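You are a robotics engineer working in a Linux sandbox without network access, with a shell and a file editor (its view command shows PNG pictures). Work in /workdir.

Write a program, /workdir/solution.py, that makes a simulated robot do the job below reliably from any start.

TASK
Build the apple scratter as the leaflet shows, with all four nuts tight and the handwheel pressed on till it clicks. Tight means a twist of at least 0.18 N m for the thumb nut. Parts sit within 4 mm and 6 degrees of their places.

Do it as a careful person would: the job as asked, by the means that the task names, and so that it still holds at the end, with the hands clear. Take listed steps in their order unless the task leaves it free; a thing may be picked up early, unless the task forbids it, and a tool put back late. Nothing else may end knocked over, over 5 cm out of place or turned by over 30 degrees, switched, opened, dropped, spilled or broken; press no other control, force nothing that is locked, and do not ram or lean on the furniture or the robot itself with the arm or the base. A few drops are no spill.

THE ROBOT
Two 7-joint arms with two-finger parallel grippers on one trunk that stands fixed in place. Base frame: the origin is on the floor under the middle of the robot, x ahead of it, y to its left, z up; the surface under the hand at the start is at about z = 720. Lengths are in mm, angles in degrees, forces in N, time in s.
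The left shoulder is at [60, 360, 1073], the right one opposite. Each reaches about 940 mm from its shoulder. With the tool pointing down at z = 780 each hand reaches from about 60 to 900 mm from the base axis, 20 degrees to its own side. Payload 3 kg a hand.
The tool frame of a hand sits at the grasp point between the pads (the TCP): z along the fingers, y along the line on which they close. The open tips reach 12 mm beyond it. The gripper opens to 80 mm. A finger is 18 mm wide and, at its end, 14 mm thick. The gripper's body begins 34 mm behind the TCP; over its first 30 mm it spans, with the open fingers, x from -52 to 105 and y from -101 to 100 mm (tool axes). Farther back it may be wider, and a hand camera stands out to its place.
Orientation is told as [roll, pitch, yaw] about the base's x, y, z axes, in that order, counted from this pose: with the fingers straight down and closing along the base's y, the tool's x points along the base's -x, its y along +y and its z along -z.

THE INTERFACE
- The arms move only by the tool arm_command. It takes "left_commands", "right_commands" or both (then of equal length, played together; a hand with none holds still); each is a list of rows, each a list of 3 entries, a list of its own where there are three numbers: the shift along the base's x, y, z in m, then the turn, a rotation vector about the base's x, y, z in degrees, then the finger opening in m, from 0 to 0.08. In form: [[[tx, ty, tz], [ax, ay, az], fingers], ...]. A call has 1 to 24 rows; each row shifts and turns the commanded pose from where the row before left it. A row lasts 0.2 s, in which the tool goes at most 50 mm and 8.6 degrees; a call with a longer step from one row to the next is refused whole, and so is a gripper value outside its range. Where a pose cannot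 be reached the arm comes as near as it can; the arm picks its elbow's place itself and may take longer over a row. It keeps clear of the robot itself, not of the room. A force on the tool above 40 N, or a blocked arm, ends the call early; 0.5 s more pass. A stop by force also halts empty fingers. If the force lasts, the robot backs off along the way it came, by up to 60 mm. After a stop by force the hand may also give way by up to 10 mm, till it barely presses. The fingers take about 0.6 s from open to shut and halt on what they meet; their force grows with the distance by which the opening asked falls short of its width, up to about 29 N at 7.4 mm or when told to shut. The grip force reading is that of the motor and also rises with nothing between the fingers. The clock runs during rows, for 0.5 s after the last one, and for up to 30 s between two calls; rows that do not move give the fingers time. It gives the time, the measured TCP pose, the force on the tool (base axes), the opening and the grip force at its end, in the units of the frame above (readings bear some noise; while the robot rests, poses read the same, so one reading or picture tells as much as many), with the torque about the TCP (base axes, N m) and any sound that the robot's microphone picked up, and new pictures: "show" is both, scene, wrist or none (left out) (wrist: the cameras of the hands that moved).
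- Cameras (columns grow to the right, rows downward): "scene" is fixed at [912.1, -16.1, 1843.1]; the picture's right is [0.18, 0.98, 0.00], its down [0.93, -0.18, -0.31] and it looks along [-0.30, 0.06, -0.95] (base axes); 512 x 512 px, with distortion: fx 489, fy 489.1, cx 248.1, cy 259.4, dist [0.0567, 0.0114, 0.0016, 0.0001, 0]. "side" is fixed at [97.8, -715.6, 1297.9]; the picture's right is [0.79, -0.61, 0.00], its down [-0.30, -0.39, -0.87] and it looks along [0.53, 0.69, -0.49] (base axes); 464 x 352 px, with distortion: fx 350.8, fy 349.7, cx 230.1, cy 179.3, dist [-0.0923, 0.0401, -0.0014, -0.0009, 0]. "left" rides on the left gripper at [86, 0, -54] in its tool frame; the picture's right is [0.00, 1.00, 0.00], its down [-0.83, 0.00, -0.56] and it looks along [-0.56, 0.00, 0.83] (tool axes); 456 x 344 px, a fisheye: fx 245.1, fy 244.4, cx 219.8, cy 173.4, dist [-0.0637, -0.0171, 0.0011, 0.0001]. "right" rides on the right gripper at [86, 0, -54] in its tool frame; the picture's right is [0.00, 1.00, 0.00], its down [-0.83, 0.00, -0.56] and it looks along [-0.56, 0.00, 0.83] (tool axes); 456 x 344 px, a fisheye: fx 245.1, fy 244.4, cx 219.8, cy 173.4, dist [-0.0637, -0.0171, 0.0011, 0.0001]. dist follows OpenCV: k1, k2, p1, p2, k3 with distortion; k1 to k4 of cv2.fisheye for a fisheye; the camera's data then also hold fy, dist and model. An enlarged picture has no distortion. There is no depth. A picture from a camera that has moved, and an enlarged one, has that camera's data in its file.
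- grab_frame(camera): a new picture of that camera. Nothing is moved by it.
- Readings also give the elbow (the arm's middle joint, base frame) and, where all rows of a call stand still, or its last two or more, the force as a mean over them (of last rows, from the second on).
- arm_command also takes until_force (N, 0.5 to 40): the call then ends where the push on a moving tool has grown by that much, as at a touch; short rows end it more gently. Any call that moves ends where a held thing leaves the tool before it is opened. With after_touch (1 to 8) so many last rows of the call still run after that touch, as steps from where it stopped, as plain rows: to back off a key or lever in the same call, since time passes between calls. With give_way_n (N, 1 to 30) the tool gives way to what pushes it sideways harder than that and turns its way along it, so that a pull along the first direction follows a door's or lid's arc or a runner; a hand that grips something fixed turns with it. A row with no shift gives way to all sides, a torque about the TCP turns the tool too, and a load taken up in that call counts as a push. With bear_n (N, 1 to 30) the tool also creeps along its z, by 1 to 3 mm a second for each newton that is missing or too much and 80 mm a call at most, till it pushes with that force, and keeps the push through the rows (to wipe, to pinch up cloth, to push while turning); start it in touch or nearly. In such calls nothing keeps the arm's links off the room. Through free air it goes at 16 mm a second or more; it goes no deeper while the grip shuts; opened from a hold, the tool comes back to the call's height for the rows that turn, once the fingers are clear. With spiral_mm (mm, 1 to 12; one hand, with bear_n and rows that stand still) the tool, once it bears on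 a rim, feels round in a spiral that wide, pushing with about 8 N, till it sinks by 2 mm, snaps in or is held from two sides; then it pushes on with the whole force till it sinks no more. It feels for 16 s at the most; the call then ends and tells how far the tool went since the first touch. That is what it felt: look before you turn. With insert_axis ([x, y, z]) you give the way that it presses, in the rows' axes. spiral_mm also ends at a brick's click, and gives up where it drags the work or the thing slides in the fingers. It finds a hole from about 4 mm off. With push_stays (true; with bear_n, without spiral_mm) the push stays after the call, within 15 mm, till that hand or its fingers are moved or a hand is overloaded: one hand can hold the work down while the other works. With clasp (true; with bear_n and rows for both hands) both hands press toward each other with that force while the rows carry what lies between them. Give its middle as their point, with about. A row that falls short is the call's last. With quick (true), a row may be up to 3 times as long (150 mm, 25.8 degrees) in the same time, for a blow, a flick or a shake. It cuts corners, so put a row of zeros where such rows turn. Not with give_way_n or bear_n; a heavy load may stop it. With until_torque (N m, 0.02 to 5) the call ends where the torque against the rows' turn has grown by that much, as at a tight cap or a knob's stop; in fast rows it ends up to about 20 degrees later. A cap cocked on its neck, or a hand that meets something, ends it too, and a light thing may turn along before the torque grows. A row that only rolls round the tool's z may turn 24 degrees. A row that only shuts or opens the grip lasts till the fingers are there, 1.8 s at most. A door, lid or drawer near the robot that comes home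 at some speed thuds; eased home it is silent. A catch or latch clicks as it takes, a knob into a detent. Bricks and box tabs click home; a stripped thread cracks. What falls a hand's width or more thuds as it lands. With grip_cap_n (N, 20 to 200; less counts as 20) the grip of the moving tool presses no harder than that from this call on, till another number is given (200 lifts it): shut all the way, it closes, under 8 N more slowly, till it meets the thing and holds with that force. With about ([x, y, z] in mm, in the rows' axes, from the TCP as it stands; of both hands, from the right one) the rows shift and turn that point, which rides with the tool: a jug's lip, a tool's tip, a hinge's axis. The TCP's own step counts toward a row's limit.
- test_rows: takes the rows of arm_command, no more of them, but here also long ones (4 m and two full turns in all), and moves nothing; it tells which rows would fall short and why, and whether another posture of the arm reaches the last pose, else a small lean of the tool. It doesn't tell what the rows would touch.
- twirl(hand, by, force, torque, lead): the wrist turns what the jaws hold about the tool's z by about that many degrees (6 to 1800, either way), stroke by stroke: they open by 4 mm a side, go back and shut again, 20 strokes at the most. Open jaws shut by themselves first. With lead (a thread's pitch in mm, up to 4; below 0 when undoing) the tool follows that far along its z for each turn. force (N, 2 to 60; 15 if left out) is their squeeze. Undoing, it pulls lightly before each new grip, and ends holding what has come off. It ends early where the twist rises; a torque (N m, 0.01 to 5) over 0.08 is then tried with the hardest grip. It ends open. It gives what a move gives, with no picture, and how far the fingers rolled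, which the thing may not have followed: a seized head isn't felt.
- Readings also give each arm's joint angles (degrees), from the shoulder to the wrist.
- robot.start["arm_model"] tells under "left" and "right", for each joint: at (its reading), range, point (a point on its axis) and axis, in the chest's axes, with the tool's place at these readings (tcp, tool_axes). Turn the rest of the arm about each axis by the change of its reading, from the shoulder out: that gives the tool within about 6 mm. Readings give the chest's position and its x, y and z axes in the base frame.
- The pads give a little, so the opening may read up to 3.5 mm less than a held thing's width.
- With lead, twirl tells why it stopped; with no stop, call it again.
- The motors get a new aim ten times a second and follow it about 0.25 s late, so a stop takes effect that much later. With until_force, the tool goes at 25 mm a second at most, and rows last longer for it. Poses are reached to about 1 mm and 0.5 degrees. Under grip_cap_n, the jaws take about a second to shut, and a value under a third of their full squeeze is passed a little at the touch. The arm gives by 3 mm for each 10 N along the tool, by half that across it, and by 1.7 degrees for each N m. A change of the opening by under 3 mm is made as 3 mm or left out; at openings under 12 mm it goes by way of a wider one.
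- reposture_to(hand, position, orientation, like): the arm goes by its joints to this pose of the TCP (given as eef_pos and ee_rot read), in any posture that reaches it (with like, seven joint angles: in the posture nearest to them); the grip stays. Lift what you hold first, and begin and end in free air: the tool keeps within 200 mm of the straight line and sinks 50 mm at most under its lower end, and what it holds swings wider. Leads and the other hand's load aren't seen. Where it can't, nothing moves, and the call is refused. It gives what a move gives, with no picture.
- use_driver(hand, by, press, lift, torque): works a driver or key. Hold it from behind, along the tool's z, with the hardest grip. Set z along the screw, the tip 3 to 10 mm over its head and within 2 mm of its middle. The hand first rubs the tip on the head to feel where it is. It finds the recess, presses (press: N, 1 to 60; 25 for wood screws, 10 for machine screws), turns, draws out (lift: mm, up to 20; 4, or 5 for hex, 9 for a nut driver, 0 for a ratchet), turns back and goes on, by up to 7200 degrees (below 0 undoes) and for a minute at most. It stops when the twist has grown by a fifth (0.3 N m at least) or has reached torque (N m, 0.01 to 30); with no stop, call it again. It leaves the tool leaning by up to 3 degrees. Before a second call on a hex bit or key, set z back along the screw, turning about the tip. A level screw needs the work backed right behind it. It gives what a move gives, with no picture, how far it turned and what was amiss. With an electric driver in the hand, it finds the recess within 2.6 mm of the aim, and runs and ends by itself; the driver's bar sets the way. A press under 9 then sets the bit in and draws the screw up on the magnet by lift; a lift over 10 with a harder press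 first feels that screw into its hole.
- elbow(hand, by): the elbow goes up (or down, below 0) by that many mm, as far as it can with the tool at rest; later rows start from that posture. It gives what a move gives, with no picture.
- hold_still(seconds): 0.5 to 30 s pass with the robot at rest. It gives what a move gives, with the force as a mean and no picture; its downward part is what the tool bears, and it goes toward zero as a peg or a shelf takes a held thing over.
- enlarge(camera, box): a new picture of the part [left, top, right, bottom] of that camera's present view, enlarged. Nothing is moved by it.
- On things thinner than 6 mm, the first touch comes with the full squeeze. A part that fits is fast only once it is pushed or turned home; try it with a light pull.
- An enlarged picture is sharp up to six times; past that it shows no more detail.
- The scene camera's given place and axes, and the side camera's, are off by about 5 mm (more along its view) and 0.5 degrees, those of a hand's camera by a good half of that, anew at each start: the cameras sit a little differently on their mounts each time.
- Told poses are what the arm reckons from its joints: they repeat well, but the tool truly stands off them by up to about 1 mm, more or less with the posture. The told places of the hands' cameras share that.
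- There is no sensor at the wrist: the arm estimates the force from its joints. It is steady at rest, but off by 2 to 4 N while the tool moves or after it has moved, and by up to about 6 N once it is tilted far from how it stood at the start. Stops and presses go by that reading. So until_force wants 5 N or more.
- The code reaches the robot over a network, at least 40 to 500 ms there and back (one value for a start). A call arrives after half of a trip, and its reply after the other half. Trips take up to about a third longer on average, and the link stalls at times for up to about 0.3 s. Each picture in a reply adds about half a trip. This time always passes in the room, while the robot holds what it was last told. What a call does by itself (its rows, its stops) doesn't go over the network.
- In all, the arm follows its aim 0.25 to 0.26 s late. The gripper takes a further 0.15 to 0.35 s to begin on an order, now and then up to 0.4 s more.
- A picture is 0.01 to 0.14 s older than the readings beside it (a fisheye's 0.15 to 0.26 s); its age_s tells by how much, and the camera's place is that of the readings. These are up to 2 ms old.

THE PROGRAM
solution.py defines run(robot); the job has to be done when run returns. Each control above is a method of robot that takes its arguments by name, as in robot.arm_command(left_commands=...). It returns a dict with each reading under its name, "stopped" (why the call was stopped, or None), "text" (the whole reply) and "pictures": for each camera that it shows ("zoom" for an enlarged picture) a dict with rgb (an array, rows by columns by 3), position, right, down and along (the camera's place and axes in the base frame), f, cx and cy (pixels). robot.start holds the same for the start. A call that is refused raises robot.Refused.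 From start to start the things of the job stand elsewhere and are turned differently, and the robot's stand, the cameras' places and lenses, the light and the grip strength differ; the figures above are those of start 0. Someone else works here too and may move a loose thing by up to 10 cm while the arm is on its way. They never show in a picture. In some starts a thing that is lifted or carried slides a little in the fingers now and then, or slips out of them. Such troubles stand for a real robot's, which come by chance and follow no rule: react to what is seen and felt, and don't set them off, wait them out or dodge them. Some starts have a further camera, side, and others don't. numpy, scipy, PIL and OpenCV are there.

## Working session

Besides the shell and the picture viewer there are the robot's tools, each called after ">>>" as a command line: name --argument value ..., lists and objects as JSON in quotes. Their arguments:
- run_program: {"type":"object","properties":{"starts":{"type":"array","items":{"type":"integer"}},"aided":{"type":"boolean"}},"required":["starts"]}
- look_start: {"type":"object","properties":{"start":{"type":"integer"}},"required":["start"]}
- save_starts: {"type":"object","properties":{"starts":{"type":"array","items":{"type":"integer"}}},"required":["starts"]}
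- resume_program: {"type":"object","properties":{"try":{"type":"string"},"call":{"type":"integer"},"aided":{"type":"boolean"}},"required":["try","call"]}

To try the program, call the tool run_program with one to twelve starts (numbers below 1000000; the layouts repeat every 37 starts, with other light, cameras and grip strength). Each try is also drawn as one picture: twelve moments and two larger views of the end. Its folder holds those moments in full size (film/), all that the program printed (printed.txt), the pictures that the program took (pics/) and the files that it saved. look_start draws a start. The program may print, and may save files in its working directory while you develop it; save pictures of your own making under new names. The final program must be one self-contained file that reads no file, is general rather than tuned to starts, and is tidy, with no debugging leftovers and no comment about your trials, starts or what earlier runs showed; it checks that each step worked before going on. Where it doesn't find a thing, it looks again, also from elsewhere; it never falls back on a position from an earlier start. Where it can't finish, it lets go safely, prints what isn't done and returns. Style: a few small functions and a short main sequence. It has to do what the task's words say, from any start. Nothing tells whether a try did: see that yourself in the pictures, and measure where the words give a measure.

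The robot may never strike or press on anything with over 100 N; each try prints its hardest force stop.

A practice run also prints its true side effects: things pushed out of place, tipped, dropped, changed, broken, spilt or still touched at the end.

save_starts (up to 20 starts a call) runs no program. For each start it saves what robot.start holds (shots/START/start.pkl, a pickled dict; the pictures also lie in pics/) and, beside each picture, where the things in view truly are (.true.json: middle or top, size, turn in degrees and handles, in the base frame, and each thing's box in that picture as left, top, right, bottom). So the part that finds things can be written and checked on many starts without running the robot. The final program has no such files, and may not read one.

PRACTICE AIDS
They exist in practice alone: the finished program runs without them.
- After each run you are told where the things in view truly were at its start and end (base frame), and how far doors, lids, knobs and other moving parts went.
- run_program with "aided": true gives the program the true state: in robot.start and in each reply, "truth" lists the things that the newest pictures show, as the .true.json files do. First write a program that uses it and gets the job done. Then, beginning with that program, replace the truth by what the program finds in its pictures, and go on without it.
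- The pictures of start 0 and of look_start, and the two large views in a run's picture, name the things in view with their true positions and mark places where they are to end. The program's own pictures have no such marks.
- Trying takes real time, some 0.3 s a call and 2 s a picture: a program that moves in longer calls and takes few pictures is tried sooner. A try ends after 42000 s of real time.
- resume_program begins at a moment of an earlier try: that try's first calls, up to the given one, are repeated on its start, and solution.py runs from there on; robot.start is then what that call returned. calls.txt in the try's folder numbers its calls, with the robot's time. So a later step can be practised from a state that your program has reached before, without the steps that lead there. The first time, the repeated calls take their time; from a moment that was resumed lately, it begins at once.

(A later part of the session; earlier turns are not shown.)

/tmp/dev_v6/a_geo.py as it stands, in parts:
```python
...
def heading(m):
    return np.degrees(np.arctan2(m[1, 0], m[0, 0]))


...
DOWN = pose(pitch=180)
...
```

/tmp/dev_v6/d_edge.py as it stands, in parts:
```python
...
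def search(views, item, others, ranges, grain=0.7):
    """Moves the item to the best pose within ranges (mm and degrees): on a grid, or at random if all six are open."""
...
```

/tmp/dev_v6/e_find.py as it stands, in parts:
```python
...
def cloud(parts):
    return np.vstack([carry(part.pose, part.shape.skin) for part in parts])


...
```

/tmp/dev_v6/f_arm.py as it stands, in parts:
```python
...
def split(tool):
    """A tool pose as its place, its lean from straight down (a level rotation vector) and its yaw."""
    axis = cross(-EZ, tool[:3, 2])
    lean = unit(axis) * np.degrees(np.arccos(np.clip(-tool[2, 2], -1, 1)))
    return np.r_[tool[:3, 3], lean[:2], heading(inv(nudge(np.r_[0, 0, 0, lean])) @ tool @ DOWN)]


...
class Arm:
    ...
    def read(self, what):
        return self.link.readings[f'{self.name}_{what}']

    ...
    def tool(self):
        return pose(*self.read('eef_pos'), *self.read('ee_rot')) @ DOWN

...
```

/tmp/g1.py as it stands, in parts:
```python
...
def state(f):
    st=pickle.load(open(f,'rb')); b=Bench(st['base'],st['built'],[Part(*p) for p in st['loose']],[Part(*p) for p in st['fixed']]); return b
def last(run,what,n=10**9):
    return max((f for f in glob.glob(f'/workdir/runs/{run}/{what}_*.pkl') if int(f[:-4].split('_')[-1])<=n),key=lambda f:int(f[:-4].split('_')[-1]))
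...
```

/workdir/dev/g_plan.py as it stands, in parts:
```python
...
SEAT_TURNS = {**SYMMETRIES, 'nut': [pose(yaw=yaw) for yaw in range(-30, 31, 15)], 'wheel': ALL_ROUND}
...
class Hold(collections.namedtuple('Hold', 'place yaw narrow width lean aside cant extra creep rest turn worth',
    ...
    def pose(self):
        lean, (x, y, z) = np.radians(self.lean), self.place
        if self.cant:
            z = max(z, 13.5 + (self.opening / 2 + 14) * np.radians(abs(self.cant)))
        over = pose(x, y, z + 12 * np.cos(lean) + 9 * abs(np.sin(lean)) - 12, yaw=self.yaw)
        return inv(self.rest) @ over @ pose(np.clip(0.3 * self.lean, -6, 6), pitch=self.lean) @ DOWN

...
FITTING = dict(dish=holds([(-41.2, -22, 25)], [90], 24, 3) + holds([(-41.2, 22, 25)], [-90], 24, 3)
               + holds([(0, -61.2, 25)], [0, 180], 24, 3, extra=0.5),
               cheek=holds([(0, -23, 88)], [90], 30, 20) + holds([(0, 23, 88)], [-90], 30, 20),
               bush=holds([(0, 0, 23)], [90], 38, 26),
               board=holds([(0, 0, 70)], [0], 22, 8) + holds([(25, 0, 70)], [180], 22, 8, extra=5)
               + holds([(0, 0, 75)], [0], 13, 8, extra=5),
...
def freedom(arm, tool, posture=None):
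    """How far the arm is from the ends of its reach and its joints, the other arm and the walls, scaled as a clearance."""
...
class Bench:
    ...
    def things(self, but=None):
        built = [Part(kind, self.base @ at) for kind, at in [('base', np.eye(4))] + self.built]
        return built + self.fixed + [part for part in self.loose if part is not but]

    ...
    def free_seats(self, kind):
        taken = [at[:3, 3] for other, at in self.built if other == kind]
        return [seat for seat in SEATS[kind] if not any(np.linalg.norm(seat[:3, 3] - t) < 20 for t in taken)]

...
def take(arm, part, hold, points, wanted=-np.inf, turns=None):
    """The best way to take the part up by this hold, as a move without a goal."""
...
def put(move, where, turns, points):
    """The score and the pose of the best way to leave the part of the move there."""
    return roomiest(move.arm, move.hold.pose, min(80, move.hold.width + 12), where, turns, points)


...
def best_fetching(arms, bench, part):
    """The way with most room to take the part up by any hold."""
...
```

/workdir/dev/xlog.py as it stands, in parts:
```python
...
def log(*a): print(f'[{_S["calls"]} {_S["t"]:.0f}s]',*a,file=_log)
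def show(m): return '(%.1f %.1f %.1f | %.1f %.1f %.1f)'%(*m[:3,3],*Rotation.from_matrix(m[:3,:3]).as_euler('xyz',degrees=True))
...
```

>>> run_program --starts '[100,101,102,103,104,105,106,107,108,109,110,111]'

```text
start 100: the program ran to its end; ended at 2866 s after 1293 calls; force stops 0; side effects: none; picture: runs/029_start100/film.png
truly, at the start (base frame, mm): scratter base middle [683.0, -38.0, 801.0], turned -91.0 degrees; pulp dish middle [401.0, 179.0, 735.0], turned 74.0 degrees; oak cheek middle [593.0, 86.0, 770.0], turned -97.0 degrees; top rail middle [704.0, -164.0, 731.0], turned 88.0 degrees; bronze bush middle [797.0, -229.0, 733.0], turned -161.0 degrees; oak cheek middle [648.0, 164.0, 770.0], turned 92.0 degrees; top rail middle [528.0, -183.0, 731.0], turned 178.0 degrees; bronze bush middle [465.0, -457.0, 733.0], turned -134.0 degrees; breast board middle [650.0, 250.0, 768.0], turned 0.0 degrees; breast board middle [650.0, 210.0, 768.0], turned 0.0 degrees; studded drum middle [841.0, 159.0, 758.0], turned 180.0 degrees; green hopper middle [693.0, -376.0, 751.0], turned 14.0 degrees; thumb nut middle [834.0, -25.0, 731.0], turned 92.0 degrees; thumb nut middle [829.0, -163.0, 731.0], turned -3.0 degrees; thumb nut middle [914.0, 250.0, 731.0], turned 76.0 degrees; thumb nut middle [520.0, 25.0, 731.0], turned -68.0 degrees
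truly, at the end (base frame, mm): scratter base middle [684.0, -37.0, 801.0], turned -92.0 degrees; pulp dish middle [684.0, -38.0, 750.0], turned -92.0 degrees; oak cheek middle [682.0, -98.0, 790.0], turned -92.0 degrees; top rail middle [685.0, 23.0, 851.0], turned -92.0 degrees; bronze bush middle [682.0, -98.0, 827.0], turned 88.0 degrees; oak cheek middle [687.0, 22.0, 790.0], turned 88.0 degrees; top rail middle [682.0, -97.0, 851.0], turned 88.0 degrees; bronze bush middle [687.0, 22.0, 827.0], turned -92.0 degrees; breast board middle [723.0, -39.0, 820.0], turned -92.0 degrees; breast board middle [647.0, -37.0, 820.0], turned -92.0 degrees; studded drum middle [683.0, -55.0, 833.0], turned 177.0 degrees; green hopper middle [684.0, -37.0, 893.0], turned 88.0 degrees; thumb nut middle [762.0, -100.0, 881.0], turned -176.0 degrees; thumb nut middle [602.0, -95.0, 881.0], turned 18.0 degrees; thumb nut middle [766.0, 20.0, 881.0], turned -32.0 degrees; thumb nut middle [606.0, 25.0, 881.0], turned -102.0 degrees
Trouble: the left hand was stopped: stopped in row 13 (left hand): the held thing left the tool; the commanded pose is now the measured one
Trouble: the wheel is not where it was
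Trouble: the right hand was stopped: stopped in row 10 (right hand): the held thing left the tool; the commanded pose is now the measured one
Trouble: the left hand was stopped: stopped in row 13 (left hand): the held thing left the tool; the commanded pose is now the measured one
The scratter is built.

start 101: the program ran to its end; ended at 2344 s after 992 calls; force stops 0; side effects: none; picture: runs/029_start101/film.png
truly, at the start (base frame, mm): scratter base middle [526.0, -100.0, 801.0], turned -86.0 degrees; pulp dish middle [635.0, 371.0, 735.0], turned 8.0 degrees; oak cheek middle [506.0, 34.0, 770.0], turned -83.0 degrees; top rail middle [564.0, -231.0, 731.0], turned -90.0 degrees; bronze bush middle [682.0, -95.0, 733.0], turned 155.0 degrees; oak cheek middle [567.0, 110.0, 770.0], turned 97.0 degrees; top rail middle [378.0, -219.0, 731.0], turned 175.0 degrees; bronze bush middle [330.0, -461.0, 733.0], turned -172.0 degrees; breast board middle [550.0, 200.0, 768.0], turned 0.0 degrees; breast board middle [550.0, 160.0, 768.0], turned 0.0 degrees; studded drum middle [741.0, 109.0, 758.0], turned 180.0 degrees; green hopper middle [601.0, -501.0, 751.0], turned 162.0 degrees; thumb nut middle [808.0, 22.0, 731.0], turned 17.0 degrees; thumb nut middle [580.0, -300.0, 731.0], turned 46.0 degrees; thumb nut middle [769.0, -159.0, 731.0], turned 14.0 degrees; thumb nut middle [721.0, -226.0, 731.0], turned 69.0 degrees
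truly, at the end (base frame, mm): scratter base middle [526.0, -99.0, 801.0], turned -86.0 degrees; pulp dish middle [527.0, -100.0, 750.0], turned -86.0 degrees; oak cheek middle [522.0, -39.0, 790.0], turned 94.0 degrees; top rail middle [522.0, -39.0, 851.0], turned -86.0 degrees; bronze bush middle [531.0, -159.0, 827.0], turned -86.0 degrees; oak cheek middle [530.0, -159.0, 790.0], turned -85.0 degrees; top rail middle [531.0, -160.0, 851.0], turned 94.0 degrees; bronze bush middle [522.0, -38.0, 827.0], turned -86.0 degrees; breast board middle [488.0, -103.0, 820.0], turned 94.0 degrees; breast board middle [564.0, -97.0, 820.0], turned 94.0 degrees; studded drum middle [528.0, -116.0, 833.0], turned -176.0 degrees; green hopper middle [526.0, -100.0, 893.0], turned -86.0 degrees; thumb nut middle [441.0, -45.0, 881.0], turned 154.0 degrees; thumb nut middle [610.0, -153.0, 881.0], turned -180.0 degrees; thumb nut middle [601.0, -33.0, 881.0], turned 140.0 degrees; thumb nut middle [451.0, -165.0, 881.0], turned 42.0 degrees
The scratter is built.

start 102: the program ran to its end; ended at 2579 s after 1107 calls; force stops 0; side effects: none; picture: runs/029_start102/film.png
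truly, at the start (base frame, mm): scratter base middle [600.0, 53.0, 801.0], turned -92.0 degrees; pulp dish middle [524.0, 525.0, 735.0], turned -101.0 degrees; oak cheek middle [505.0, 180.0, 770.0], turned -86.0 degrees; top rail middle [546.0, -90.0, 731.0], turned 108.0 degrees; bronze bush middle [366.0, -130.0, 733.0], turned -22.0 degrees; oak cheek middle [559.0, 253.0, 770.0], turned 75.0 degrees; top rail middle [625.0, -173.0, 731.0], turned 97.0 degrees; bronze bush middle [482.0, -283.0, 733.0], turned 72.0 degrees; breast board middle [550.0, 350.0, 768.0], turned 0.0 degrees; breast board middle [550.0, 310.0, 768.0], turned 0.0 degrees; studded drum middle [741.0, 259.0, 758.0], turned 180.0 degrees; green hopper middle [711.0, -335.0, 751.0], turned -9.0 degrees; thumb nut middle [808.0, 112.0, 731.0], turned -98.0 degrees; thumb nut middle [745.0, -91.0, 731.0], turned 171.0 degrees; thumb nut middle [792.0, -16.0, 731.0], turned 156.0 degrees; thumb nut middle [806.0, 42.0, 731.0], turned -25.0 degrees
truly, at the end (base frame, mm): scratter base middle [597.0, 55.0, 801.0], turned -91.0 degrees; pulp dish middle [598.0, 54.0, 750.0], turned 89.0 degrees; oak cheek middle [599.0, 116.0, 790.0], turned 89.0 degrees; top rail middle [596.0, -5.0, 851.0], turned 89.0 degrees; bronze bush middle [596.0, -5.0, 827.0], turned 89.0 degrees; oak cheek middle [596.0, -5.0, 790.0], turned -91.0 degrees; top rail middle [599.0, 115.0, 851.0], turned 89.0 degrees; bronze bush middle [599.0, 116.0, 827.0], turned 89.0 degrees; breast board middle [636.0, 55.0, 820.0], turned -91.0 degrees; breast board middle [560.0, 56.0, 820.0], turned -92.0 degrees; studded drum middle [598.0, 38.0, 833.0], turned 179.0 degrees; green hopper middle [598.0, 56.0, 893.0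], turned 89.0 degrees; thumb nut middle [678.0, 113.0, 881.0], turned -40.0 degrees; thumb nut middle [518.0, 116.0, 881.0], turned 118.0 degrees; thumb nut middle [676.0, -7.0, 881.0], turned -15.0 degrees; thumb nut middle [516.0, -4.0, 881.0], turned 86.0 degrees
Trouble: the fingers missed the nut
Trouble: the right hand was stopped: stopped in row 12 (right hand): the held thing left the tool; the commanded pose is now the measured one
The scratter is built.

start 103: the program ran to its end; ended at 2431 s after 1141 calls; force stops 0; side effects: none; picture: runs/029_start103/film.png
truly, at the start (base frame, mm): scratter base middle [586.0, 37.0, 801.0], turned -84.0 degrees; pulp dish middle [353.0, 414.0, 735.0], turned 132.0 degrees; oak cheek middle [488.0, 187.0, 770.0], turned -100.0 degrees; top rail middle [630.0, -86.0, 731.0], turned -93.0 degrees; bronze bush middle [371.0, -284.0, 733.0], turned -56.0 degrees; oak cheek middle [596.0, 258.0, 770.0], turned 89.0 degrees; top rail middle [619.0, -144.0, 731.0], turned -89.0 degrees; bronze bush middle [358.0, -104.0, 733.0], turned -116.0 degrees; breast board middle [550.0, 350.0, 768.0], turned 0.0 degrees; breast board middle [550.0, 310.0, 768.0], turned 0.0 degrees; studded drum middle [741.0, 259.0, 758.0], turned 180.0 degrees; green hopper middle [626.0, -271.0, 751.0], turned 4.0 degrees; thumb nut middle [747.0, 414.0, 731.0], turned -71.0 degrees; thumb nut middle [415.0, -13.0, 731.0], turned 41.0 degrees; thumb nut middle [749.0, 85.0, 731.0], turned 179.0 degrees; thumb nut middle [775.0, -69.0, 731.0], turned -121.0 degrees
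truly, at the end (base frame, mm): scratter base middle [583.0, 38.0, 801.0], turned -86.0 degrees; pulp dish middle [583.0, 37.0, 750.0], turned 94.0 degrees; oak cheek middle [580.0, 98.0, 790.0], turned 93.0 degrees; top rail middle [588.0, -22.0, 851.0], turned -86.0 degrees; bronze bush middle [580.0, 99.0, 827.0], turned -87.0 degrees; oak cheek middle [586.0, -22.0, 790.0], turned -87.0 degrees; top rail middle [580.0, 99.0, 851.0], turned -86.0 degrees; bronze bush middle [586.0, -22.0, 827.0], turned -87.0 degrees; breast board middle [546.0, 36.0, 820.0], turned -87.0 degrees; breast board middle [621.0, 41.0, 820.0], turned -87.0 degrees; studded drum middle [584.0, 21.0, 833.0], turned 3.0 degrees; green hopper middle [582.0, 38.0, 893.0], turned 94.0 degrees; thumb nut middle [659.0, 103.0, 881.0], turned 140.0 degrees; thumb nut middle [507.0, -27.0, 881.0], turned 49.0 degrees; thumb nut middle [500.0, 93.0, 881.0], turned -154.0 degrees; thumb nut middle [667.0, -16.0, 881.0], turned -13.0 degrees
Trouble: the left hand was stopped: stopped in row 7 (left hand): the held thing left the tool; the commanded pose is now the measured one
Trouble: the right hand was stopped: stopped in row 6 (right hand): the held thing left the tool; the commanded pose is now the measured one
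Trouble: the right hand was stopped: stopped in row 12 (right hand): the held thing left the tool; the commanded pose is now the measured one
The scratter is built.

start 104: the program ran to its end; ended at 2978 s after 1167 calls; force stops 0; side effects: none; picture: runs/029_start104/film.png
truly, at the start (base frame, mm): scratter base middle [585.0, 0.0, 801.0], turned -90.0 degrees; pulp dish middle [399.0, 97.0, 735.0], turned -11.0 degrees; oak cheek middle [579.0, 142.0, 770.0], turned -87.0 degrees; top rail middle [588.0, -160.0, 731.0], turned -91.0 degrees; bronze bush middle [428.0, -53.0, 733.0], turned -12.0 degrees; oak cheek middle [555.0, 212.0, 770.0], turned 92.0 degrees; top rail middle [347.0, -202.0, 731.0], turned -98.0 degrees; bronze bush middle [342.0, -91.0, 733.0], turned -63.0 degrees; breast board middle [550.0, 300.0, 768.0], turned 0.0 degrees; breast board middle [550.0, 260.0, 768.0], turned 0.0 degrees; studded drum middle [741.0, 209.0, 758.0], turned 180.0 degrees; green hopper middle [561.0, -420.0, 751.0], turned -68.0 degrees; thumb nut middle [774.0, 15.0, 731.0], turned -176.0 degrees; thumb nut middle [775.0, -32.0, 731.0], turned -163.0 degrees; thumb nut middle [720.0, -122.0, 731.0], turned -68.0 degrees; thumb nut middle [790.0, -182.0, 731.0], turned -40.0 degrees
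truly, at the end (base frame, mm): scratter base middle [583.0, 1.0, 801.0], turned -92.0 degrees; pulp dish middle [584.0, 1.0, 750.0], turned 87.0 degrees; oak cheek middle [587.0, 61.0, 790.0], turned 87.0 degrees; top rail middle [587.0, 61.0, 851.0], turned 88.0 degrees; bronze bush middle [587.0, 61.0, 827.0], turned 87.0 degrees; oak cheek middle [580.0, -59.0, 790.0], turned -93.0 degrees; top rail middle [581.0, -59.0, 851.0], turned 87.0 degrees; bronze bush middle [580.0, -59.0, 827.0], turned 87.0 degrees; breast board middle [546.0, 3.0, 820.0], turned -93.0 degrees; breast board middle [621.0, 0.0, 820.0], turned -93.0 degrees; studded drum middle [582.0, -16.0, 833.0], turned -3.0 degrees; green hopper middle [583.0, 2.0, 893.0], turned 88.0 degrees; thumb nut middle [501.0, -56.0, 881.0], turned 113.0 degrees; thumb nut middle [506.0, 64.0, 881.0], turned -79.0 degrees; thumb nut middle [660.0, -63.0, 881.0], turned 135.0 degrees; thumb nut middle [666.0, 57.0, 881.0], turned 86.0 degrees
Trouble: the rail is not where it was
The scratter is built.

start 105: the program ran to its end; ended at 2677 s after 1197 calls; force stops 0; side effects: none; picture: runs/029_start105/film.png
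truly, at the start (base frame, mm): scratter base middle [583.0, -4.0, 801.0], turned -82.0 degrees; pulp dish middle [676.0, 406.0, 735.0], turned -123.0 degrees; oak cheek middle [571.0, 142.0, 770.0], turned -80.0 degrees; top rail middle [349.0, -21.0, 731.0], turned -50.0 degrees; bronze bush middle [501.0, -183.0, 733.0], turned -172.0 degrees; oak cheek middle [587.0, 200.0, 770.0], turned 87.0 degrees; top rail middle [854.0, -378.0, 731.0], turned 90.0 degrees; bronze bush middle [425.0, -148.0, 733.0], turned 60.0 degrees; breast board middle [550.0, 300.0, 768.0], turned 0.0 degrees; breast board middle [550.0, 260.0, 768.0], turned 0.0 degrees; studded drum middle [741.0, 209.0, 758.0], turned 180.0 degrees; green hopper middle [595.0, -326.0, 751.0], turned -10.0 degrees; thumb nut middle [591.0, -170.0, 731.0], turned -40.0 degrees; thumb nut middle [697.0, -144.0, 731.0], turned -172.0 degrees; thumb nut middle [770.0, 24.0, 731.0], turned -121.0 degrees; thumb nut middle [749.0, -34.0, 731.0], turned 133.0 degrees
truly, at the end (base frame, mm): scratter base middle [588.0, 0.0, 801.0], turned -82.0 degrees; pulp dish middle [589.0, -1.0, 750.0], turned 98.0 degrees; oak cheek middle [581.0, 59.0, 790.0], turned 98.0 degrees; top rail middle [581.0, 59.0, 851.0], turned 98.0 degrees; bronze bush middle [581.0, 60.0, 827.0], turned 98.0 degrees; oak cheek middle [596.0, -59.0, 790.0], turned -82.0 degrees; top rail middle [598.0, -60.0, 851.0], turned 98.0 degrees; bronze bush middle [596.0, -60.0, 827.0], turned -82.0 degrees; breast board middle [551.0, -6.0, 820.0], turned -83.0 degrees; breast board middle [626.0, 4.0, 820.0], turned -83.0 degrees; studded drum middle [591.0, -17.0, 833.0], turned 8.0 degrees; green hopper middle [589.0, 0.0, 893.0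], turned 98.0 degrees; thumb nut middle [676.0, -48.0, 881.0], turned -24.0 degrees; thumb nut middle [500.0, 48.0, 881.0], turned -125.0 degrees; thumb nut middle [518.0, -71.0, 881.0], turned -144.0 degrees; thumb nut middle [659.0, 71.0, 881.0], turned -168.0 degrees
Trouble: the right hand was stopped: stopped in row 5 (right hand): the held thing left the tool; the commanded pose is now the measured one
Trouble: the nut is not where it was
Trouble: the left hand was stopped: stopped in row 11 (left hand): the held thing left the tool; the commanded pose is now the measured one
The scratter is built.

start 106: the program ran to its end; ended at 2768 s after 1087 calls; force stops 0; side effects: none; picture: runs/029_start106/film.png
truly, at the start (base frame, mm): scratter base middle [541.0, -81.0, 801.0], turned -95.0 degrees; pulp dish middle [441.0, 345.0, 735.0], turned 65.0 degrees; oak cheek middle [510.0, 38.0, 770.0], turned -90.0 degrees; top rail middle [570.0, -215.0, 731.0], turned -92.0 degrees; bronze bush middle [574.0, -341.0, 733.0], turned -75.0 degrees; oak cheek middle [595.0, 101.0, 770.0], turned 97.0 degrees; top rail middle [603.0, -282.0, 731.0], turned -82.0 degrees; bronze bush middle [347.0, -449.0, 733.0], turned -68.0 degrees; breast board middle [550.0, 200.0, 768.0], turned 0.0 degrees; breast board middle [550.0, 160.0, 768.0], turned 0.0 degrees; studded drum middle [741.0, 109.0, 758.0], turned 180.0 degrees; green hopper middle [646.0, -548.0, 751.0], turned -126.0 degrees; thumb nut middle [646.0, 220.0, 731.0], turned 3.0 degrees; thumb nut middle [790.0, -90.0, 731.0], turned 116.0 degrees; thumb nut middle [644.0, 42.0, 731.0], turned 99.0 degrees; thumb nut middle [736.0, -239.0, 731.0], turned 158.0 degrees
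truly, at the end (base frame, mm): scratter base middle [541.0, -83.0, 801.0], turned -96.0 degrees; pulp dish middle [541.0, -84.0, 750.0], turned 84.0 degrees; oak cheek middle [534.0, -143.0, 790.0], turned -96.0 degrees; top rail middle [546.0, -23.0, 851.0], turned 84.0 degrees; bronze bush middle [534.0, -143.0, 827.0], turned -96.0 degrees; oak cheek middle [547.0, -24.0, 790.0], turned 84.0 degrees; top rail middle [535.0, -143.0, 851.0], turned -95.0 degrees; bronze bush middle [547.0, -24.0, 827.0], turned 84.0 degrees; breast board middle [503.0, -80.0, 820.0], turned 84.0 degrees; breast board middle [578.0, -88.0, 820.0], turned 84.0 degrees; studded drum middle [539.0, -100.0, 833.0], turned 174.0 degrees; green hopper middle [540.0, -84.0, 893.0], turned -96.0 degrees; thumb nut middle [467.0, -15.0, 881.0], turned -62.0 degrees; thumb nut middle [626.0, -31.0, 881.0], turned -121.0 degrees; thumb nut middle [455.0, -135.0, 881.0], turned 41.0 degrees; thumb nut middle [614.0, -151.0, 881.0], turned -114.0 degrees
Trouble: the right hand was stopped: stopped in row 9 (right hand): the held thing left the tool; the commanded pose is now the measured one
Trouble: the right hand was stopped: stopped in row 6 (right hand): the held thing left the tool; the commanded pose is now the measured one
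The scratter is built.

start 107: the program ran to its end; ended at 2695 s after 1180 calls; force stops 0; side effects: none; picture: runs/029_start107/film.png
truly, at the start (base frame, mm): scratter base middle [686.0, -37.0, 801.0], turned -89.0 degrees; pulp dish middle [576.0, 363.0, 735.0], turned 76.0 degrees; oak cheek middle [679.0, 78.0, 770.0], turned -90.0 degrees; top rail middle [513.0, 42.0, 731.0], turned -171.0 degrees; bronze bush middle [602.0, -392.0, 733.0], turned 138.0 degrees; oak cheek middle [695.0, 132.0, 770.0], turned 85.0 degrees; top rail middle [464.0, -237.0, 731.0], turned -46.0 degrees; bronze bush middle [533.0, -456.0, 733.0], turned 172.0 degrees; breast board middle [650.0, 250.0, 768.0], turned 0.0 degrees; breast board middle [650.0, 210.0, 768.0], turned 0.0 degrees; studded drum middle [841.0, 159.0, 758.0], turned 180.0 degrees; green hopper middle [764.0, -393.0, 751.0], turned 2.0 degrees; thumb nut middle [813.0, -151.0, 731.0], turned -176.0 degrees; thumb nut middle [838.0, -16.0, 731.0], turned 28.0 degrees; thumb nut middle [867.0, -85.0, 731.0], turned -1.0 degrees; thumb nut middle [819.0, -220.0, 731.0], turned -91.0 degrees
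truly, at the end (base frame, mm): scratter base middle [683.0, -35.0, 801.0], turned -90.0 degrees; pulp dish middle [683.0, -35.0, 750.0], turned -91.0 degrees; oak cheek middle [684.0, 26.0, 790.0], turned 90.0 degrees; top rail middle [683.0, 25.0, 851.0], turned 89.0 degrees; bronze bush middle [682.0, -95.0, 827.0], turned 89.0 degrees; oak cheek middle [682.0, -95.0, 790.0], turned -90.0 degrees; top rail middle [682.0, -96.0, 851.0], turned 90.0 degrees; bronze bush middle [684.0, 26.0, 827.0], turned 90.0 degrees; breast board middle [646.0, -34.0, 820.0], turned -91.0 degrees; breast board middle [721.0, -34.0, 820.0], turned -91.0 degrees; studded drum middle [682.0, -52.0, 833.0], turned 179.0 degrees; green hopper middle [683.0, -34.0, 893.0], turned 90.0 degrees; thumb nut middle [603.0, -95.0, 881.0], turned 14.0 degrees; thumb nut middle [603.0, 25.0, 881.0], turned 136.0 degrees; thumb nut middle [763.0, 24.0, 881.0], turned 0.0 degrees; thumb nut middle [763.0, -96.0, 881.0], turned 108.0 degrees
Trouble: the wheel is not where it was
Trouble: the right hand was stopped: stopped in row 5 (right hand): the held thing left the tool; the commanded pose is now the measured one
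Trouble: the right hand was stopped: stopped in row 7 (right hand): the held thing left the tool; the commanded pose is now the measured one
The scratter is built.

start 108: the program ran to its end; ended at 2350 s after 1045 calls; force stops 0; side effects: none; picture: runs/029_start108/film.png
truly, at the start (base frame, mm): scratter base middle [578.0, -34.0, 801.0], turned -88.0 degrees; pulp dish middle [720.0, 396.0, 735.0], turned 69.0 degrees; oak cheek middle [511.0, 101.0, 770.0], turned -94.0 degrees; top rail middle [636.0, -200.0, 731.0], turned -90.0 degrees; bronze bush middle [423.0, -372.0, 733.0], turned -174.0 degrees; oak cheek middle [586.0, 163.0, 770.0], turned 88.0 degrees; top rail middle [566.0, -238.0, 731.0], turned -89.0 degrees; bronze bush middle [456.0, -292.0, 733.0], turned -108.0 degrees; breast board middle [550.0, 250.0, 768.0], turned 0.0 degrees; breast board middle [550.0, 210.0, 768.0], turned 0.0 degrees; studded drum middle [741.0, 159.0, 758.0], turned 180.0 degrees; green hopper middle [610.0, -385.0, 751.0], turned -1.0 degrees; thumb nut middle [737.0, 9.0, 731.0], turned -68.0 degrees; thumb nut middle [806.0, -40.0, 731.0], turned -7.0 degrees; thumb nut middle [379.0, -97.0, 731.0], turned 157.0 degrees; thumb nut middle [773.0, -152.0, 731.0], turned -87.0 degrees
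truly, at the end (base frame, mm): scratter base middle [580.0, -37.0, 801.0], turned -89.0 degrees; pulp dish middle [581.0, -38.0, 750.0], turned -89.0 degrees; oak cheek middle [582.0, -97.0, 790.0], turned -89.0 degrees; top rail middle [582.0, -97.0, 851.0], turned 92.0 degrees; bronze bush middle [580.0, 23.0, 827.0], turned 91.0 degrees; oak cheek middle [579.0, 22.0, 790.0], turned 91.0 degrees; top rail middle [578.0, 23.0, 851.0], turned 92.0 degrees; bronze bush middle [582.0, -98.0, 827.0], turned -89.0 degrees; breast board middle [543.0, -39.0, 820.0], turned -89.0 degrees; breast board middle [619.0, -36.0, 820.0], turned 91.0 degrees; studded drum middle [581.0, -55.0, 833.0], turned -179.0 degrees; green hopper middle [580.0, -37.0, 893.0], turned 91.0 degrees; thumb nut middle [498.0, 21.0, 881.0], turned 157.0 degrees; thumb nut middle [658.0, 25.0, 881.0], turned 110.0 degrees; thumb nut middle [501.0, -99.0, 881.0], turned -175.0 degrees; thumb nut middle [661.0, -95.0, 881.0], turned -1.0 degrees
Trouble: the fingers missed the rail
The scratter is built.

start 109: the program ran to its end; ended at 1836 s after 851 calls; force stops 0; side effects: none; picture: runs/029_start109/film.png
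truly, at the start (base frame, mm): scratter base middle [618.0, -46.0, 801.0], turned -85.0 degrees; pulp dish middle [396.0, 363.0, 735.0], turned -91.0 degrees; oak cheek middle [597.0, 83.0, 770.0], turned -87.0 degrees; top rail middle [567.0, -167.0, 731.0], turned -89.0 degrees; bronze bush middle [479.0, -253.0, 733.0], turned 162.0 degrees; oak cheek middle [577.0, 152.0, 770.0], turned 101.0 degrees; top rail middle [356.0, -221.0, 731.0], turned -3.0 degrees; bronze bush middle [578.0, -234.0, 733.0], turned 32.0 degrees; breast board middle [550.0, 250.0, 768.0], turned 0.0 degrees; breast board middle [550.0, 210.0, 768.0], turned 0.0 degrees; studded drum middle [741.0, 159.0, 758.0], turned 180.0 degrees; green hopper middle [592.0, -409.0, 751.0], turned 7.0 degrees; thumb nut middle [781.0, -186.0, 731.0], turned -131.0 degrees; thumb nut middle [714.0, -353.0, 731.0], turned 20.0 degrees; thumb nut middle [654.0, -267.0, 731.0], turned -76.0 degrees; thumb nut middle [719.0, -174.0, 731.0], turned -76.0 degrees
truly, at the end (base frame, mm): scratter base middle [618.0, -45.0, 801.0], turned -84.0 degrees; pulp dish middle [619.0, -45.0, 750.0], turned 96.0 degrees; oak cheek middle [624.0, -104.0, 790.0], turned -84.0 degrees; top rail middle [660.0, 379.0, 731.0], turned 91.0 degrees; bronze bush middle [613.0, 15.0, 827.0], turned 96.0 degrees; oak cheek middle [612.0, 16.0, 790.0], turned 96.0 degrees; top rail middle [356.0, -221.0, 731.0], turned -3.0 degrees; bronze bush middle [625.0, -105.0, 827.0], turned -84.0 degrees; breast board middle [656.0, -40.0, 820.0], turned -85.0 degrees; breast board middle [568.0, 75.0, 760.0], turned 43.0 degrees; studded drum middle [741.0, 159.0, 758.0], turned 180.0 degrees; green hopper middle [592.0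, -409.0, 751.0], turned 7.0 degrees; thumb nut middle [400.0, -20.0, 731.0], turned -86.0 degrees; thumb nut middle [714.0, -353.0, 731.0], turned 20.0 degrees; thumb nut middle [654.0, -267.0, 731.0], turned -76.0 degrees; thumb nut middle [380.0, 101.0, 731.0], turned -62.0 degrees
Trouble: the right hand was stopped: stopped in row 7 (right hand): the held thing left the tool; the commanded pose is now the measured one
Trouble: the right hand was stopped: stopped in row 12 (right hand): the held thing left the tool; the commanded pose is now the measured one
Trouble: no way to take a board to its place
Trouble: no way to take a board to its place
Trouble: no way to take a board to its place
Trouble: no way to take a board to its place
Trouble: no way to take a board to its place
Trouble: no way to take a board to its place
Trouble: no way to take a board to its place
Trouble: no way to take a board to its place
Trouble: no way to take a board to its place
Trouble: no way to take a board to its place
Trouble: no way to take a board to its place
Not done: board, drum, rail, rail, hopper, nut, nut, nut, nut, wheel

start 110: the program ran to its end; ended at 2285 s after 970 calls; force stops 0; side effects: none; picture: runs/029_start110/film.png
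truly, at the start (base frame, mm): scratter base middle [614.0, -2.0, 801.0], turned -84.0 degrees; pulp dish middle [631.0, 451.0, 735.0], turned -125.0 degrees; oak cheek middle [476.0, 148.0, 770.0], turned -93.0 degrees; top rail middle [426.0, -36.0, 731.0], turned -160.0 degrees; bronze bush middle [736.0, -133.0, 733.0], turned 60.0 degrees; oak cheek middle [586.0, 212.0, 770.0], turned 92.0 degrees; top rail middle [565.0, -215.0, 731.0], turned -91.0 degrees; bronze bush middle [525.0, -265.0, 733.0], turned -35.0 degrees; breast board middle [550.0, 300.0, 768.0], turned 0.0 degrees; breast board middle [550.0, 260.0, 768.0], turned 0.0 degrees; studded drum middle [741.0, 209.0, 758.0], turned 180.0 degrees; green hopper middle [695.0, -413.0, 751.0], turned 0.0 degrees; thumb nut middle [668.0, 304.0, 731.0], turned -133.0 degrees; thumb nut middle [645.0, -135.0, 731.0], turned 16.0 degrees; thumb nut middle [794.0, -72.0, 731.0], turned -81.0 degrees; thumb nut middle [570.0, -144.0, 731.0], turned -156.0 degrees
truly, at the end (base frame, mm): scratter base middle [614.0, -1.0, 801.0], turned -85.0 degrees; pulp dish middle [614.0, 0.0, 750.0], turned 95.0 degrees; oak cheek middle [609.0, 60.0, 790.0], turned 95.0 degrees; top rail middle [608.0, 58.0, 851.0], turned -85.0 degrees; bronze bush middle [620.0, -60.0, 827.0], turned -85.0 degrees; oak cheek middle [620.0, -60.0, 790.0], turned -85.0 degrees; top rail middle [620.0, -60.0, 851.0], turned -84.0 degrees; bronze bush middle [609.0, 60.0, 827.0], turned -85.0 degrees; breast board middle [577.0, -3.0, 820.0], turned -85.0 degrees; breast board middle [653.0, 4.0, 820.0], turned -85.0 degrees; studded drum middle [616.0, -17.0, 833.0], turned 5.0 degrees; green hopper middle [614.0, -2.0,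 893.0], turned 95.0 degrees; thumb nut middle [688.0, 66.0, 881.0], turned 96.0 degrees; thumb nut middle [528.0, 52.0, 881.0], turned 72.0 degrees; thumb nut middle [699.0, -53.0, 881.0], turned 141.0 degrees; thumb nut middle [540.0, -68.0, 881.0], turned 143.0 degrees
The scratter is built.

start 111: the program ran to its end; ended at 2918 s after 1278 calls; force stops 0; side effects: none; picture: runs/029_start111/film.png
truly, at the start (base frame, mm): scratter base middle [624.0, 47.0, 801.0], turned -102.0 degrees; pulp dish middle [713.0, 443.0, 735.0], turned 170.0 degrees; oak cheek middle [566.0, 181.0, 770.0], turned -93.0 degrees; top rail middle [585.0, -92.0, 731.0], turned -94.0 degrees; bronze bush middle [439.0, 39.0, 733.0], turned -150.0 degrees; oak cheek middle [571.0, 238.0, 770.0], turned 90.0 degrees; top rail middle [508.0, -144.0, 731.0], turned -90.0 degrees; bronze bush middle [317.0, -88.0, 733.0], turned -82.0 degrees; breast board middle [550.0, 350.0, 768.0], turned 0.0 degrees; breast board middle [550.0, 310.0, 768.0], turned 0.0 degrees; studded drum middle [741.0, 259.0, 758.0], turned 180.0 degrees; green hopper middle [526.0, -296.0, 751.0], turned 30.0 degrees; thumb nut middle [640.0, -143.0, 731.0], turned 31.0 degrees; thumb nut middle [786.0, -4.0, 731.0], turned -24.0 degrees; thumb nut middle [790.0, -60.0, 731.0], turned -126.0 degrees; thumb nut middle [786.0, 98.0, 731.0], turned -17.0 degrees
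truly, at the end (base frame, mm): scratter base middle [623.0, 47.0, 801.0], turned -103.0 degrees; pulp dish middle [623.0, 47.0, 750.0], turned 77.0 degrees; oak cheek middle [636.0, 106.0, 790.0], turned 77.0 degrees; top rail middle [635.0, 107.0, 851.0], turned 77.0 degrees; bronze bush middle [609.0, -11.0, 827.0], turned 77.0 degrees; oak cheek middle [609.0, -11.0, 790.0], turned -103.0 degrees; top rail middle [609.0, -11.0, 851.0], turned -103.0 degrees; bronze bush middle [636.0, 106.0, 827.0], turned -103.0 degrees; breast board middle [660.0, 40.0, 820.0], turned -103.0 degrees; breast board middle [586.0, 57.0, 820.0], turned -103.0 degrees; studded drum middle [619.0, 31.0, 833.0], turned 167.0 degrees; green hopper middle [623.0, 48.0, 893.0], turned 77.0 degrees; thumb nut middle [687.0, -29.0, 881.0], turned -170.0 degrees; thumb nut middle [558.0, 124.0, 881.0], turned -122.0 degrees; thumb nut middle [531.0, 7.0, 881.0], turned -111.0 degrees; thumb nut middle [714.0, 88.0, 881.0], turned 80.0 degrees
Trouble: the left hand was stopped: stopped in row 15 (left hand): the held thing left the tool; the commanded pose is now the measured one
Trouble: the right hand was stopped: stopped in row 8 (right hand): the held thing left the tool; the commanded pose is now the measured one
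Trouble: the left hand was stopped: stopped in row 12 (left hand): the held thing left the tool; the commanded pose is now the measured one
Trouble: the fingers missed the nut
Trouble: the right hand was stopped: stopped in row 11 (right hand): the held thing left the tool; the commanded pose is now the measured one
The scratter is built.
```

```bash
cd /workdir; cat > /tmp/s3.py <<'EOF'
import re,glob,sys
for f in sorted(glob.glob(f'/workdir/runs/{sys.argv[1]}_start*/log.txt')):
    L=open(f).read().split('\n'); run=f.split('/')[-2].split('start')[1]
    for i,l in enumerate(L):
        if 'TROUBLE' in l and 'no way' not in l:
            mv=[x for x in L[:i] if re.search(r'\] (FIT|STAGE|DRAG|TIGHTEN)',x)][-1:]
            mv=re.sub(r'tool \(.*?\) |score |open ','',mv[0].split('] ',1)[1]) if mv else ''
            mv=re.sub(r'\.\d','',re.sub(r' to \(.*','',mv))
            at=re.search(r' at (\[.*\])',L[i-1]); nxt=[]
            for x in L[i+1:]:
                if 'FOUND' in x: break
                if 'BEST' in x: nxt.append(re.sub(r'(\d)\.\d(?=[ )])',r'\1',x.split('BEST ')[1]))
            print(run,l.split()[0][1:],mv[:80],'|',l.split('TROUBLE in ')[1][:44].replace(' hand was stopped: stopped in row',' LOST'),at and re.sub(r'\.\d','',at[1]),'->',*nxt)
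EOF
python3 /tmp/s3.py 029 | cut -c1-260; for s in 100 101 102 103; do awk '/BIAS/{p=1} /confirm/{if(p)print; p=0} p&&(/BIAS|BEAR/||/off seat/)' runs/029_start$s/log.txt | uniq | cut -c1-300 | awk '!/off seat/||NR%2==0' | head -24; done | cut -c1-230 | head -60
```

```text
100 147 STAGE nut left 3 from (913 249 719 | -0 -0 -0) 80 l30 o-24 c-4 t0 | travel the left hand was stopped: stopped in [407, 340, 772] -> nut (460 350 742 | 180 -0 -172) m=0.65/1.89
100 280 DRAG wheel right 2 from (940 -369 720 | -0 0 144) | drag the wheel is not where it was None -> wheel (874 -497 721 | 0 0 143) m=0.66/1.86
100 492 FIT bush right 5 from (797 -228 719 | 0 -0 19) 38 l0 o0 c0 t0 | travel the right hand was stopped: stopped i [712, -230, 788] -> bush (723 -256 725 | -0 19 153) m=0.77/1.22
100 634 FIT board left 7 from (649 210 727 | 0 -0 -0) 22 l0 o0 c0 t0 | travel the left hand was stopped: stopped in [662, 110, 917] -> board (653 119 720 | 0 -0 -36) m=0.80/1.44
102 120 STAGE nut right 7 from (791 -16 719 | -0 -0 0) 80 l-10 o24 c4 t0 | pick the fingers missed the nut None -> nut (737 3 720 | -0 0 -0) m=0.78/1.43
102 1009 FIT wheel right 3 from (381 -422 719 | 0 0 134) 40 l0 o0 c0 t0 | travel the right hand was stopped: stopped i [500, -291, 769] -> wheel (464 -328 721 | 0 -0 100) m=0.72/1.99
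103 67 STAGE nut left 11 from (749 84 720 | -0 -0 -0) 38 l10 o0 c0 t0 | travel the left hand was stopped: stopped in [751, 81, 867] -> nut (750 85 721 | -0 0 0) m=0.81/1.43
103 548 FIT rail right 4 from (340 80 720 | 0 -0 -0) 32 l0 o0 c0 t0 | pick the right hand was stopped: stopped in  [339, 138, 759] -> rail (339 81 720 | 0 -0 -0) m=0.88/1.89
103 660 FIT rail right 4 from (440 -459 720 | -0 -0 44) 32 l0 o0 c0 t0 | travel the right hand was stopped: stopped i [417, -343, 758] -> rail (409 -339 720 | -0 -0 8) m=0.72/1.57
104 634 FIT rail left 4 from (581 420 719 | -0 -0 -90) 32 l0 o0 c0 t0 | pick the rail is not where it was None -> rail (640 459 720 | -0 0 90) m=0.91/2.06
105 76 STAGE nut right 10 from (749 -34 719 | 0 -0 0) 38 l0 o0 c-8 t0 | travel the right hand was stopped: stopped i [496, 51, 926] -> nut (531 68 749 | -0 -67 134) m=0.63/1.49
105 208 STAGE nut left 0 from (531 68 749 | -0 -67 134) 38 l21 o0 c7 t0 | lay_down the nut is not where it was None -> nut (353 250 728 | -0 -67 -135) m=0.68/1.60
105 929 FIT nut left 4 from (500 460 720 | 0 0 0) 38 l0 o0 c0 t0 | travel the left hand was stopped: stopped in [645, 395, 765] -> nut (606 412 727 | 63 15 -134) m=0.80/1.71
106 507 FIT rail right 4 from (603 -282 719 | 0 0 98) 32 l0 o0 c0 t0 | travel the right hand was stopped: stopped i [463, -352, 873] -> rail (419 -298 720 | -0 0 168) m=0.77/1.85
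106 599 FIT rail right 4 from (339 -459 719 | -0 -0 0) 32 l0 o0 c0 t0 | pick the right hand was stopped: stopped in  [338, -515, 758] -> rail (338 -461 719 | -0 0 0) m=0.76/1.70
107 63 STAGE wheel right 10 from (664 -211 719 | 0 -0 -81) 40 l20 o0 c0 t0 | pick the wheel is not where it was None -> wheel (597 -269 719 | -0 -0 -79) m=0.70/1.99
107 206 STAGE nut right -0 from (836 -16 719 | -0 -0 -0) 38 l-17 o-0 c9 t0 | travel the right hand was stopped: stopped i [437, -7, 958] -> nut (452 -20 727 | -55 -37 10) m=0.76/1.45
107 794 FIT nut right 6 from (385 159 719 | 0 -0 0) 38 l0 o0 c0 t0 | travel the right hand was stopped: stopped i [443, 135, 767] -> nut (406 151 720 | -0 0 0) m=0.78/1.38
108 137 STAGE rail right 9 from (635 -199 720 | -0 0 89) 80 l20 o-24 c0 t0 | pick the fingers missed the rail None -> rail (636 -214 720 | -0 0 89) m=0.83/1.84
109 267 FIT cheek right 8 from (576 152 719 | -0 -0 100) 30 l0 o0 c0 t0 | pick the right hand was stopped: stopped in  [598, 156, 833] -> cheek (577 152 720 | -0 0 100) m=0.80/1.67
109 526 FIT board right 8 from (549 210 727 | 0 -0 -0) 22 l0 o0 c0 t0 | travel the right hand was stopped: stopped i [600, 101, 892] -> board (567 75 720 | -0 -0 43) m=0.68/1.62
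111 156 STAGE nut left 7 from (785 -3 720 | -0 -0 0) 38 l-10 o0 c0 t0 | travel the left hand was stopped: stopped in [422, 120, 857] -> nut (691 499 753 | 180 0 120) m=0.06/1.58 nut (526 194 728 | -0 -67 10) m=0.74/1.29
111 399 FIT bush right 5 from (438 39 719 | 0 0 28) 38 l0 o0 c0 t0 | pick the right hand was stopped: stopped in  [438, 40, 768] -> bush (434 45 722 | -1 0 -149) m=0.77/1.42
111 785 FIT nut left 8 from (640 -142 720 | -0 -0 -0) 38 l0 o0 c0 t0 | travel the left hand was stopped: stopped in [556, -179, 821] -> nut (571 -173 720 | 0 -0 0) m=0.80/1.44
111 1031 FIT nut left 7 from (342 -196 720 | 0 -0 -0) 38 l0 o0 c0 t0 | pick the fingers missed the nut None -> nut (321 -268 720 | -0 -0 0) m=0.78/1.31
111 1176 FIT wheel right 7 from (810 -305 719 | 0 -0 -125) 40 l0 o0 c0 t0 | travel the right hand was stopped: stopped i [664, -202, 802] -> wheel (711 -194 721 | -0 0 -129) m=0.70/1.98
[403 881s] BIAS ('cheek', 1) [ 1.24 -1.3 ]
[419 908s]       off seat [  1.28  -0.16 140.44  -0.05   0.06  -0.1 ] F [-1.8, -2.0, -2.0]
[434 941s]       BEAR [662.3, 22.7, 888.6] [-1.5, -2.8, -0.9] the right tool went since the first touch: [-0.4, -0.9, -79.7]
[435 941s]       off seat [ 0.86  0.14 61.27  0.09  0.07 -0.11] F [-1.5, -2.8, -0.9]
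[440 950s]    #57 confirm [-0.84 -0.55  0.3  -0.   -0.   -0.15] m=0.66/0.47 [ 0.41  0.11 -0.12  0.06  0.05 -0.18] m=0.83/0.28
[849 1709s] BIAS ('rail', 9) [0.89 1.57]
[872 1750s]       off seat [ 0.83  0.48 38.57 -0.03  0.08 -0.01] F [2.7, -1.1, -0.5]
[886 1771s]       off seat [ 0.92  0.03  0.32 -0.1  -0.02  0.13] F [1.8, 1.1, 4.0]
[889 1775s]    #139 confirm [ 0.32  0.37 -0.27 -0.01  0.03  0.  ] m=0.73/0.13 [-0.56  0.44 -0.11 -0.02  0.14  0.07] m=0.93/0.31
[907 1806s] BIAS ('hopper', 10) [ 1.79 -0.21]
[942 1868s]       off seat [ 1.66 -0.27 17.65 -0.09  0.01  0.01] F [-0.2, -2.1, -2.1]
[943 1871s]       BEAR [684.4, -36.5, 911.5] [-0.9, -2.7, -1.2] the right tool went since the first touch: [-0.8, -0.5, -17.8]
[943 1871s]       off seat [ 1.22  0.74 -0.55 -0.19 -0.09  0.01] F [-0.9, -2.7, -1.2]
[946 1873s]       off seat [ 1.35  0.5  -0.64 -0.15  0.07  0.04] F [-0.9, -4.2, 3.4]
[949 1878s]    #153 confirm [ 0.02 -0.52 -0.25 -0.   -0.   -0.01] m=0.60/0.07 [-0.45  1.12 -0.86  0.07 -0.03  0.1 ] m=0.67/0.46
[241 495s] BIAS ('cheek', 1) [-0.34  1.77]
[263 537s]       off seat [ -0.31   1.32 137.51   0.22   0.01   0.09] F [1.6, 1.5, -1.4]
[269 550s]    #39 confirm [-0.34  0.12  0.23  0.    0.02  0.05] m=0.76/0.49 [-0.34  0.57  0.09 -0.11  0.02  0.07] m=0.92/0.29
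[561 1111s] BIAS ('rail', 9) [1.33 1.21]
[590 1163s]       off seat [ 1.32  1.32 38.37 -0.12  0.01 -0.06] F [-1.2, 3.6, 3.0]
[610 1197s]       off seat [ 1.2   0.82 38.02 -0.47  0.19 -0.15] F [-0.8, 3.2, 2.9]
[615 1205s]    #116 confirm [ 0.02 -0.   -0.08  0.03  0.01 -0.1 ] m=0.76/0.20 [ 0.61 -1.36  0.15  0.25  0.35 -0.17] m=0.89/0.48
[636 1242s] BIAS ('hopper', 10) [-1.8 -0.1]
[657 1284s]       off seat [-1.7   0.54 15.66 -0.18  0.    0.01] F [-0.2, 1.0, -1.8]
[662 1291s]    #126 confirm [-0.05  0.24 -0.55 -0.01 -0.01 -0.05] m=0.71/0.07 [ 0.03 -1.26 -0.64  0.23 -0.15  0.13] m=0.73/0.47
[297 639s] BIAS ('cheek', 1) [1.74 0.46]
[315 672s]       off seat [  0.82   1.62 137.05   0.21   0.25   0.03] F [-0.1, -1.6, -3.1]
[321 685s]    #41 confirm [-0.67  0.19  0.5  -0.    0.   -0.03] m=0.76/0.46 [-0.11  1.21  0.39 -0.17 -0.   -0.09] m=0.89/0.28
[616 1238s] BIAS ('rail', 9) [0.43 1.75]
[634 1272s]       off seat [-0.53  0.82 40.04 -0.27 -0.15  0.31] F [0.1, -2.1, -0.4]
[649 1302s]       BEAR [549.0, 115.9, 855.1] [0.8, -0.7, -0.5] the left tool went since the first touch: [-0.4, 0.5, -40.2]
[650 1302s]       off seat [ 0.23  0.81  0.93  0.04 -0.03  0.25] F [0.8, -0.7, -0.5]
[655 1308s]    #117 confirm [-0.13 -0.09 -0.02  0.01 -0.01  0.07] m=0.74/0.19 [ 0.23 -0.27  0.21  0.21  0.15  0.26] m=0.90/0.48
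[674 1342s] BIAS ('hopper', 10) [ 0.8  -1.61]
[695 1381s]       off seat [ 0.49 -1.21 19.17 -0.1   0.2  -0.04] F [1.1, 0.2, -2.1]
[708 1406s]       BEAR [600.9, 55.0, 911.9] [1.1, -0.4, -2.2] the right tool went since the first touch: [-0.5, -0.3, -17.9]
[709 1406s]       off seat [ 0.99 -0.78  1.2  -0.02 -0.48 -0.13] F [1.1, -0.4, -2.2]
[714 1412s]    #131 confirm [ 0.03  0.48  0.3  -0.01 -0.01 -0.13] m=0.65/0.07 [ 1.19  0.52  0.47  0.09 -0.07 -0.1 ] m=0.72/0.46
[264 533s] BIAS ('cheek', 1) [-0.29 -1.78]
[285 569s]       off seat [  0.59  -0.88 141.01   0.27  -0.12  -0.1 ] F [0.6, 0.7, -1.5]
[296 592s]       BEAR [602.7, 99.3, 888.7] [0.1, -0.4, -2.4] the right tool went since the first touch: [-0.6, -0.7, -79.8]
[297 592s]       off seat [-0.3  -0.97 60.79 -0.09  0.17 -0.4 ] F [0.1, -0.4, -2.4]
[302 600s]    #42 confirm [-0.82  0.42  0.84 -0.01  0.01 -0.03] m=0.70/0.46 [-0.08  0.85 -0.34 -0.18  0.4  -0.53] m=0.87/0.26
[659 1229s] BIAS ('rail', 9) [1.14 1.39]
[729 1352s]       off seat [ 0.66  0.43 33.73 -3.46  0.03  0.16] F [0.1, -0.3, -1.0]
[741 1368s]       off seat [ 0.52  1.52  0.63  0.58 -0.01  0.24] F [1.0, -2.0, 0.4]
[744 1372s]    #130 confirm [ 0.05  0.08  0.05  0.04 -0.01 -0.05] m=0.66/0.20 [ 0.38 -0.5  -0.51 -0.02 -0.08  0.09] m=0.79/0.45
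[762 1401s] BIAS ('hopper', 10) [0.02 1.8 ]
[799 1464s]       off seat [-0.41  1.6  15.22 -0.29 -0.06  0.2 ] F [3.2, 0.2, -0.3]
[804 1470s]    #144 confirm [-0.49 -0.23  0.3  -0.   -0.02 -0.07] m=0.66/0.07 [-1.34 -0.03  0.14  0.15 -0.03  0.32] m=0.68/0.47
```

```bash
cd /workdir && cat > /tmp/d9.py <<'EOF'
exec(open('/tmp/p6.py').read()); exec(open('/tmp/g1.py').read())
import warnings; warnings.simplefilter('ignore')
b=state(last('029_start109','state')); p=[q for q in b.loose if q.kind=='board'][0]
print(show(p.pose),[(q.kind,*map(int,q.pose[:2,3]),int(heading(q.pose))) for q in b.things(p) if np.linalg.norm((q.pose-p.pose)[:2,3])<200])
pts=cloud(b.things(but=p))
for arm in arms:
  for h in FITTING['board']:
    m=take(arm,p,h,pts); print(arm.name,h.place,h.narrow,'%.1f'%m.score,show(m.tool@DOWN),'put %.1f'%put(m,b.base@b.free_seats('board')[0],SEAT_TURNS['board'],pts)[0],'free %.1f'%freedom(arm,m.tool))
print(best_fetching(arms,b,p).score)
EOF
python3 /tmp/d9.py; ls runs/029_start109/best_*
```

```text
(567.6 75.7 720.4 | -0.00 -0.00 43.42) [('base', 618, -44, -84), ('dish', 618, -44, 95), ('cheek', 612, 15, 95), ('cheek', 623, -104, -84), ('bush', 623, -104, -84), ('bush', 612, 15, -84), ('board', 655, -40, -84), ('rack', 549, 210, 0), ('rack', 549, 249, 0), ('cradle', 741, 174, -90), ('drum', 741, 174, -90), ('nut', 399, -20, 90), ('nut', 380, 101, 0)]
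left (0, 0, 70) 22 -20.9 (567.6 75.7 790.4 | 0.00 0.00 -136.58) put 8.8 free 7.0
left (25, 0, 70) 22 -25.9 (585.7 92.9 790.4 | 0.00 0.00 -136.58) put 8.6 free 7.2
left (0, 0, 75) 13 -20.9 (567.6 75.7 795.4 | 0.00 0.00 -136.58) put 8.9 free 7.1
right (0, 0, 70) 22 -20.8 (567.6 75.7 790.4 | -0.00 -0.00 43.42) put 8.1 free 8.3
right (25, 0, 70) 22 -25.8 (549.4 58.5 790.4 | -0.00 -0.00 43.42) put 7.9 free 7.9
right (0, 0, 75) 13 -20.8 (567.6 75.7 795.4 | -0.00 -0.00 43.42) put 8.1 free 8.4
-inf
runs/029_start109/best_306.jpg
runs/029_start109/best_566.jpg
```

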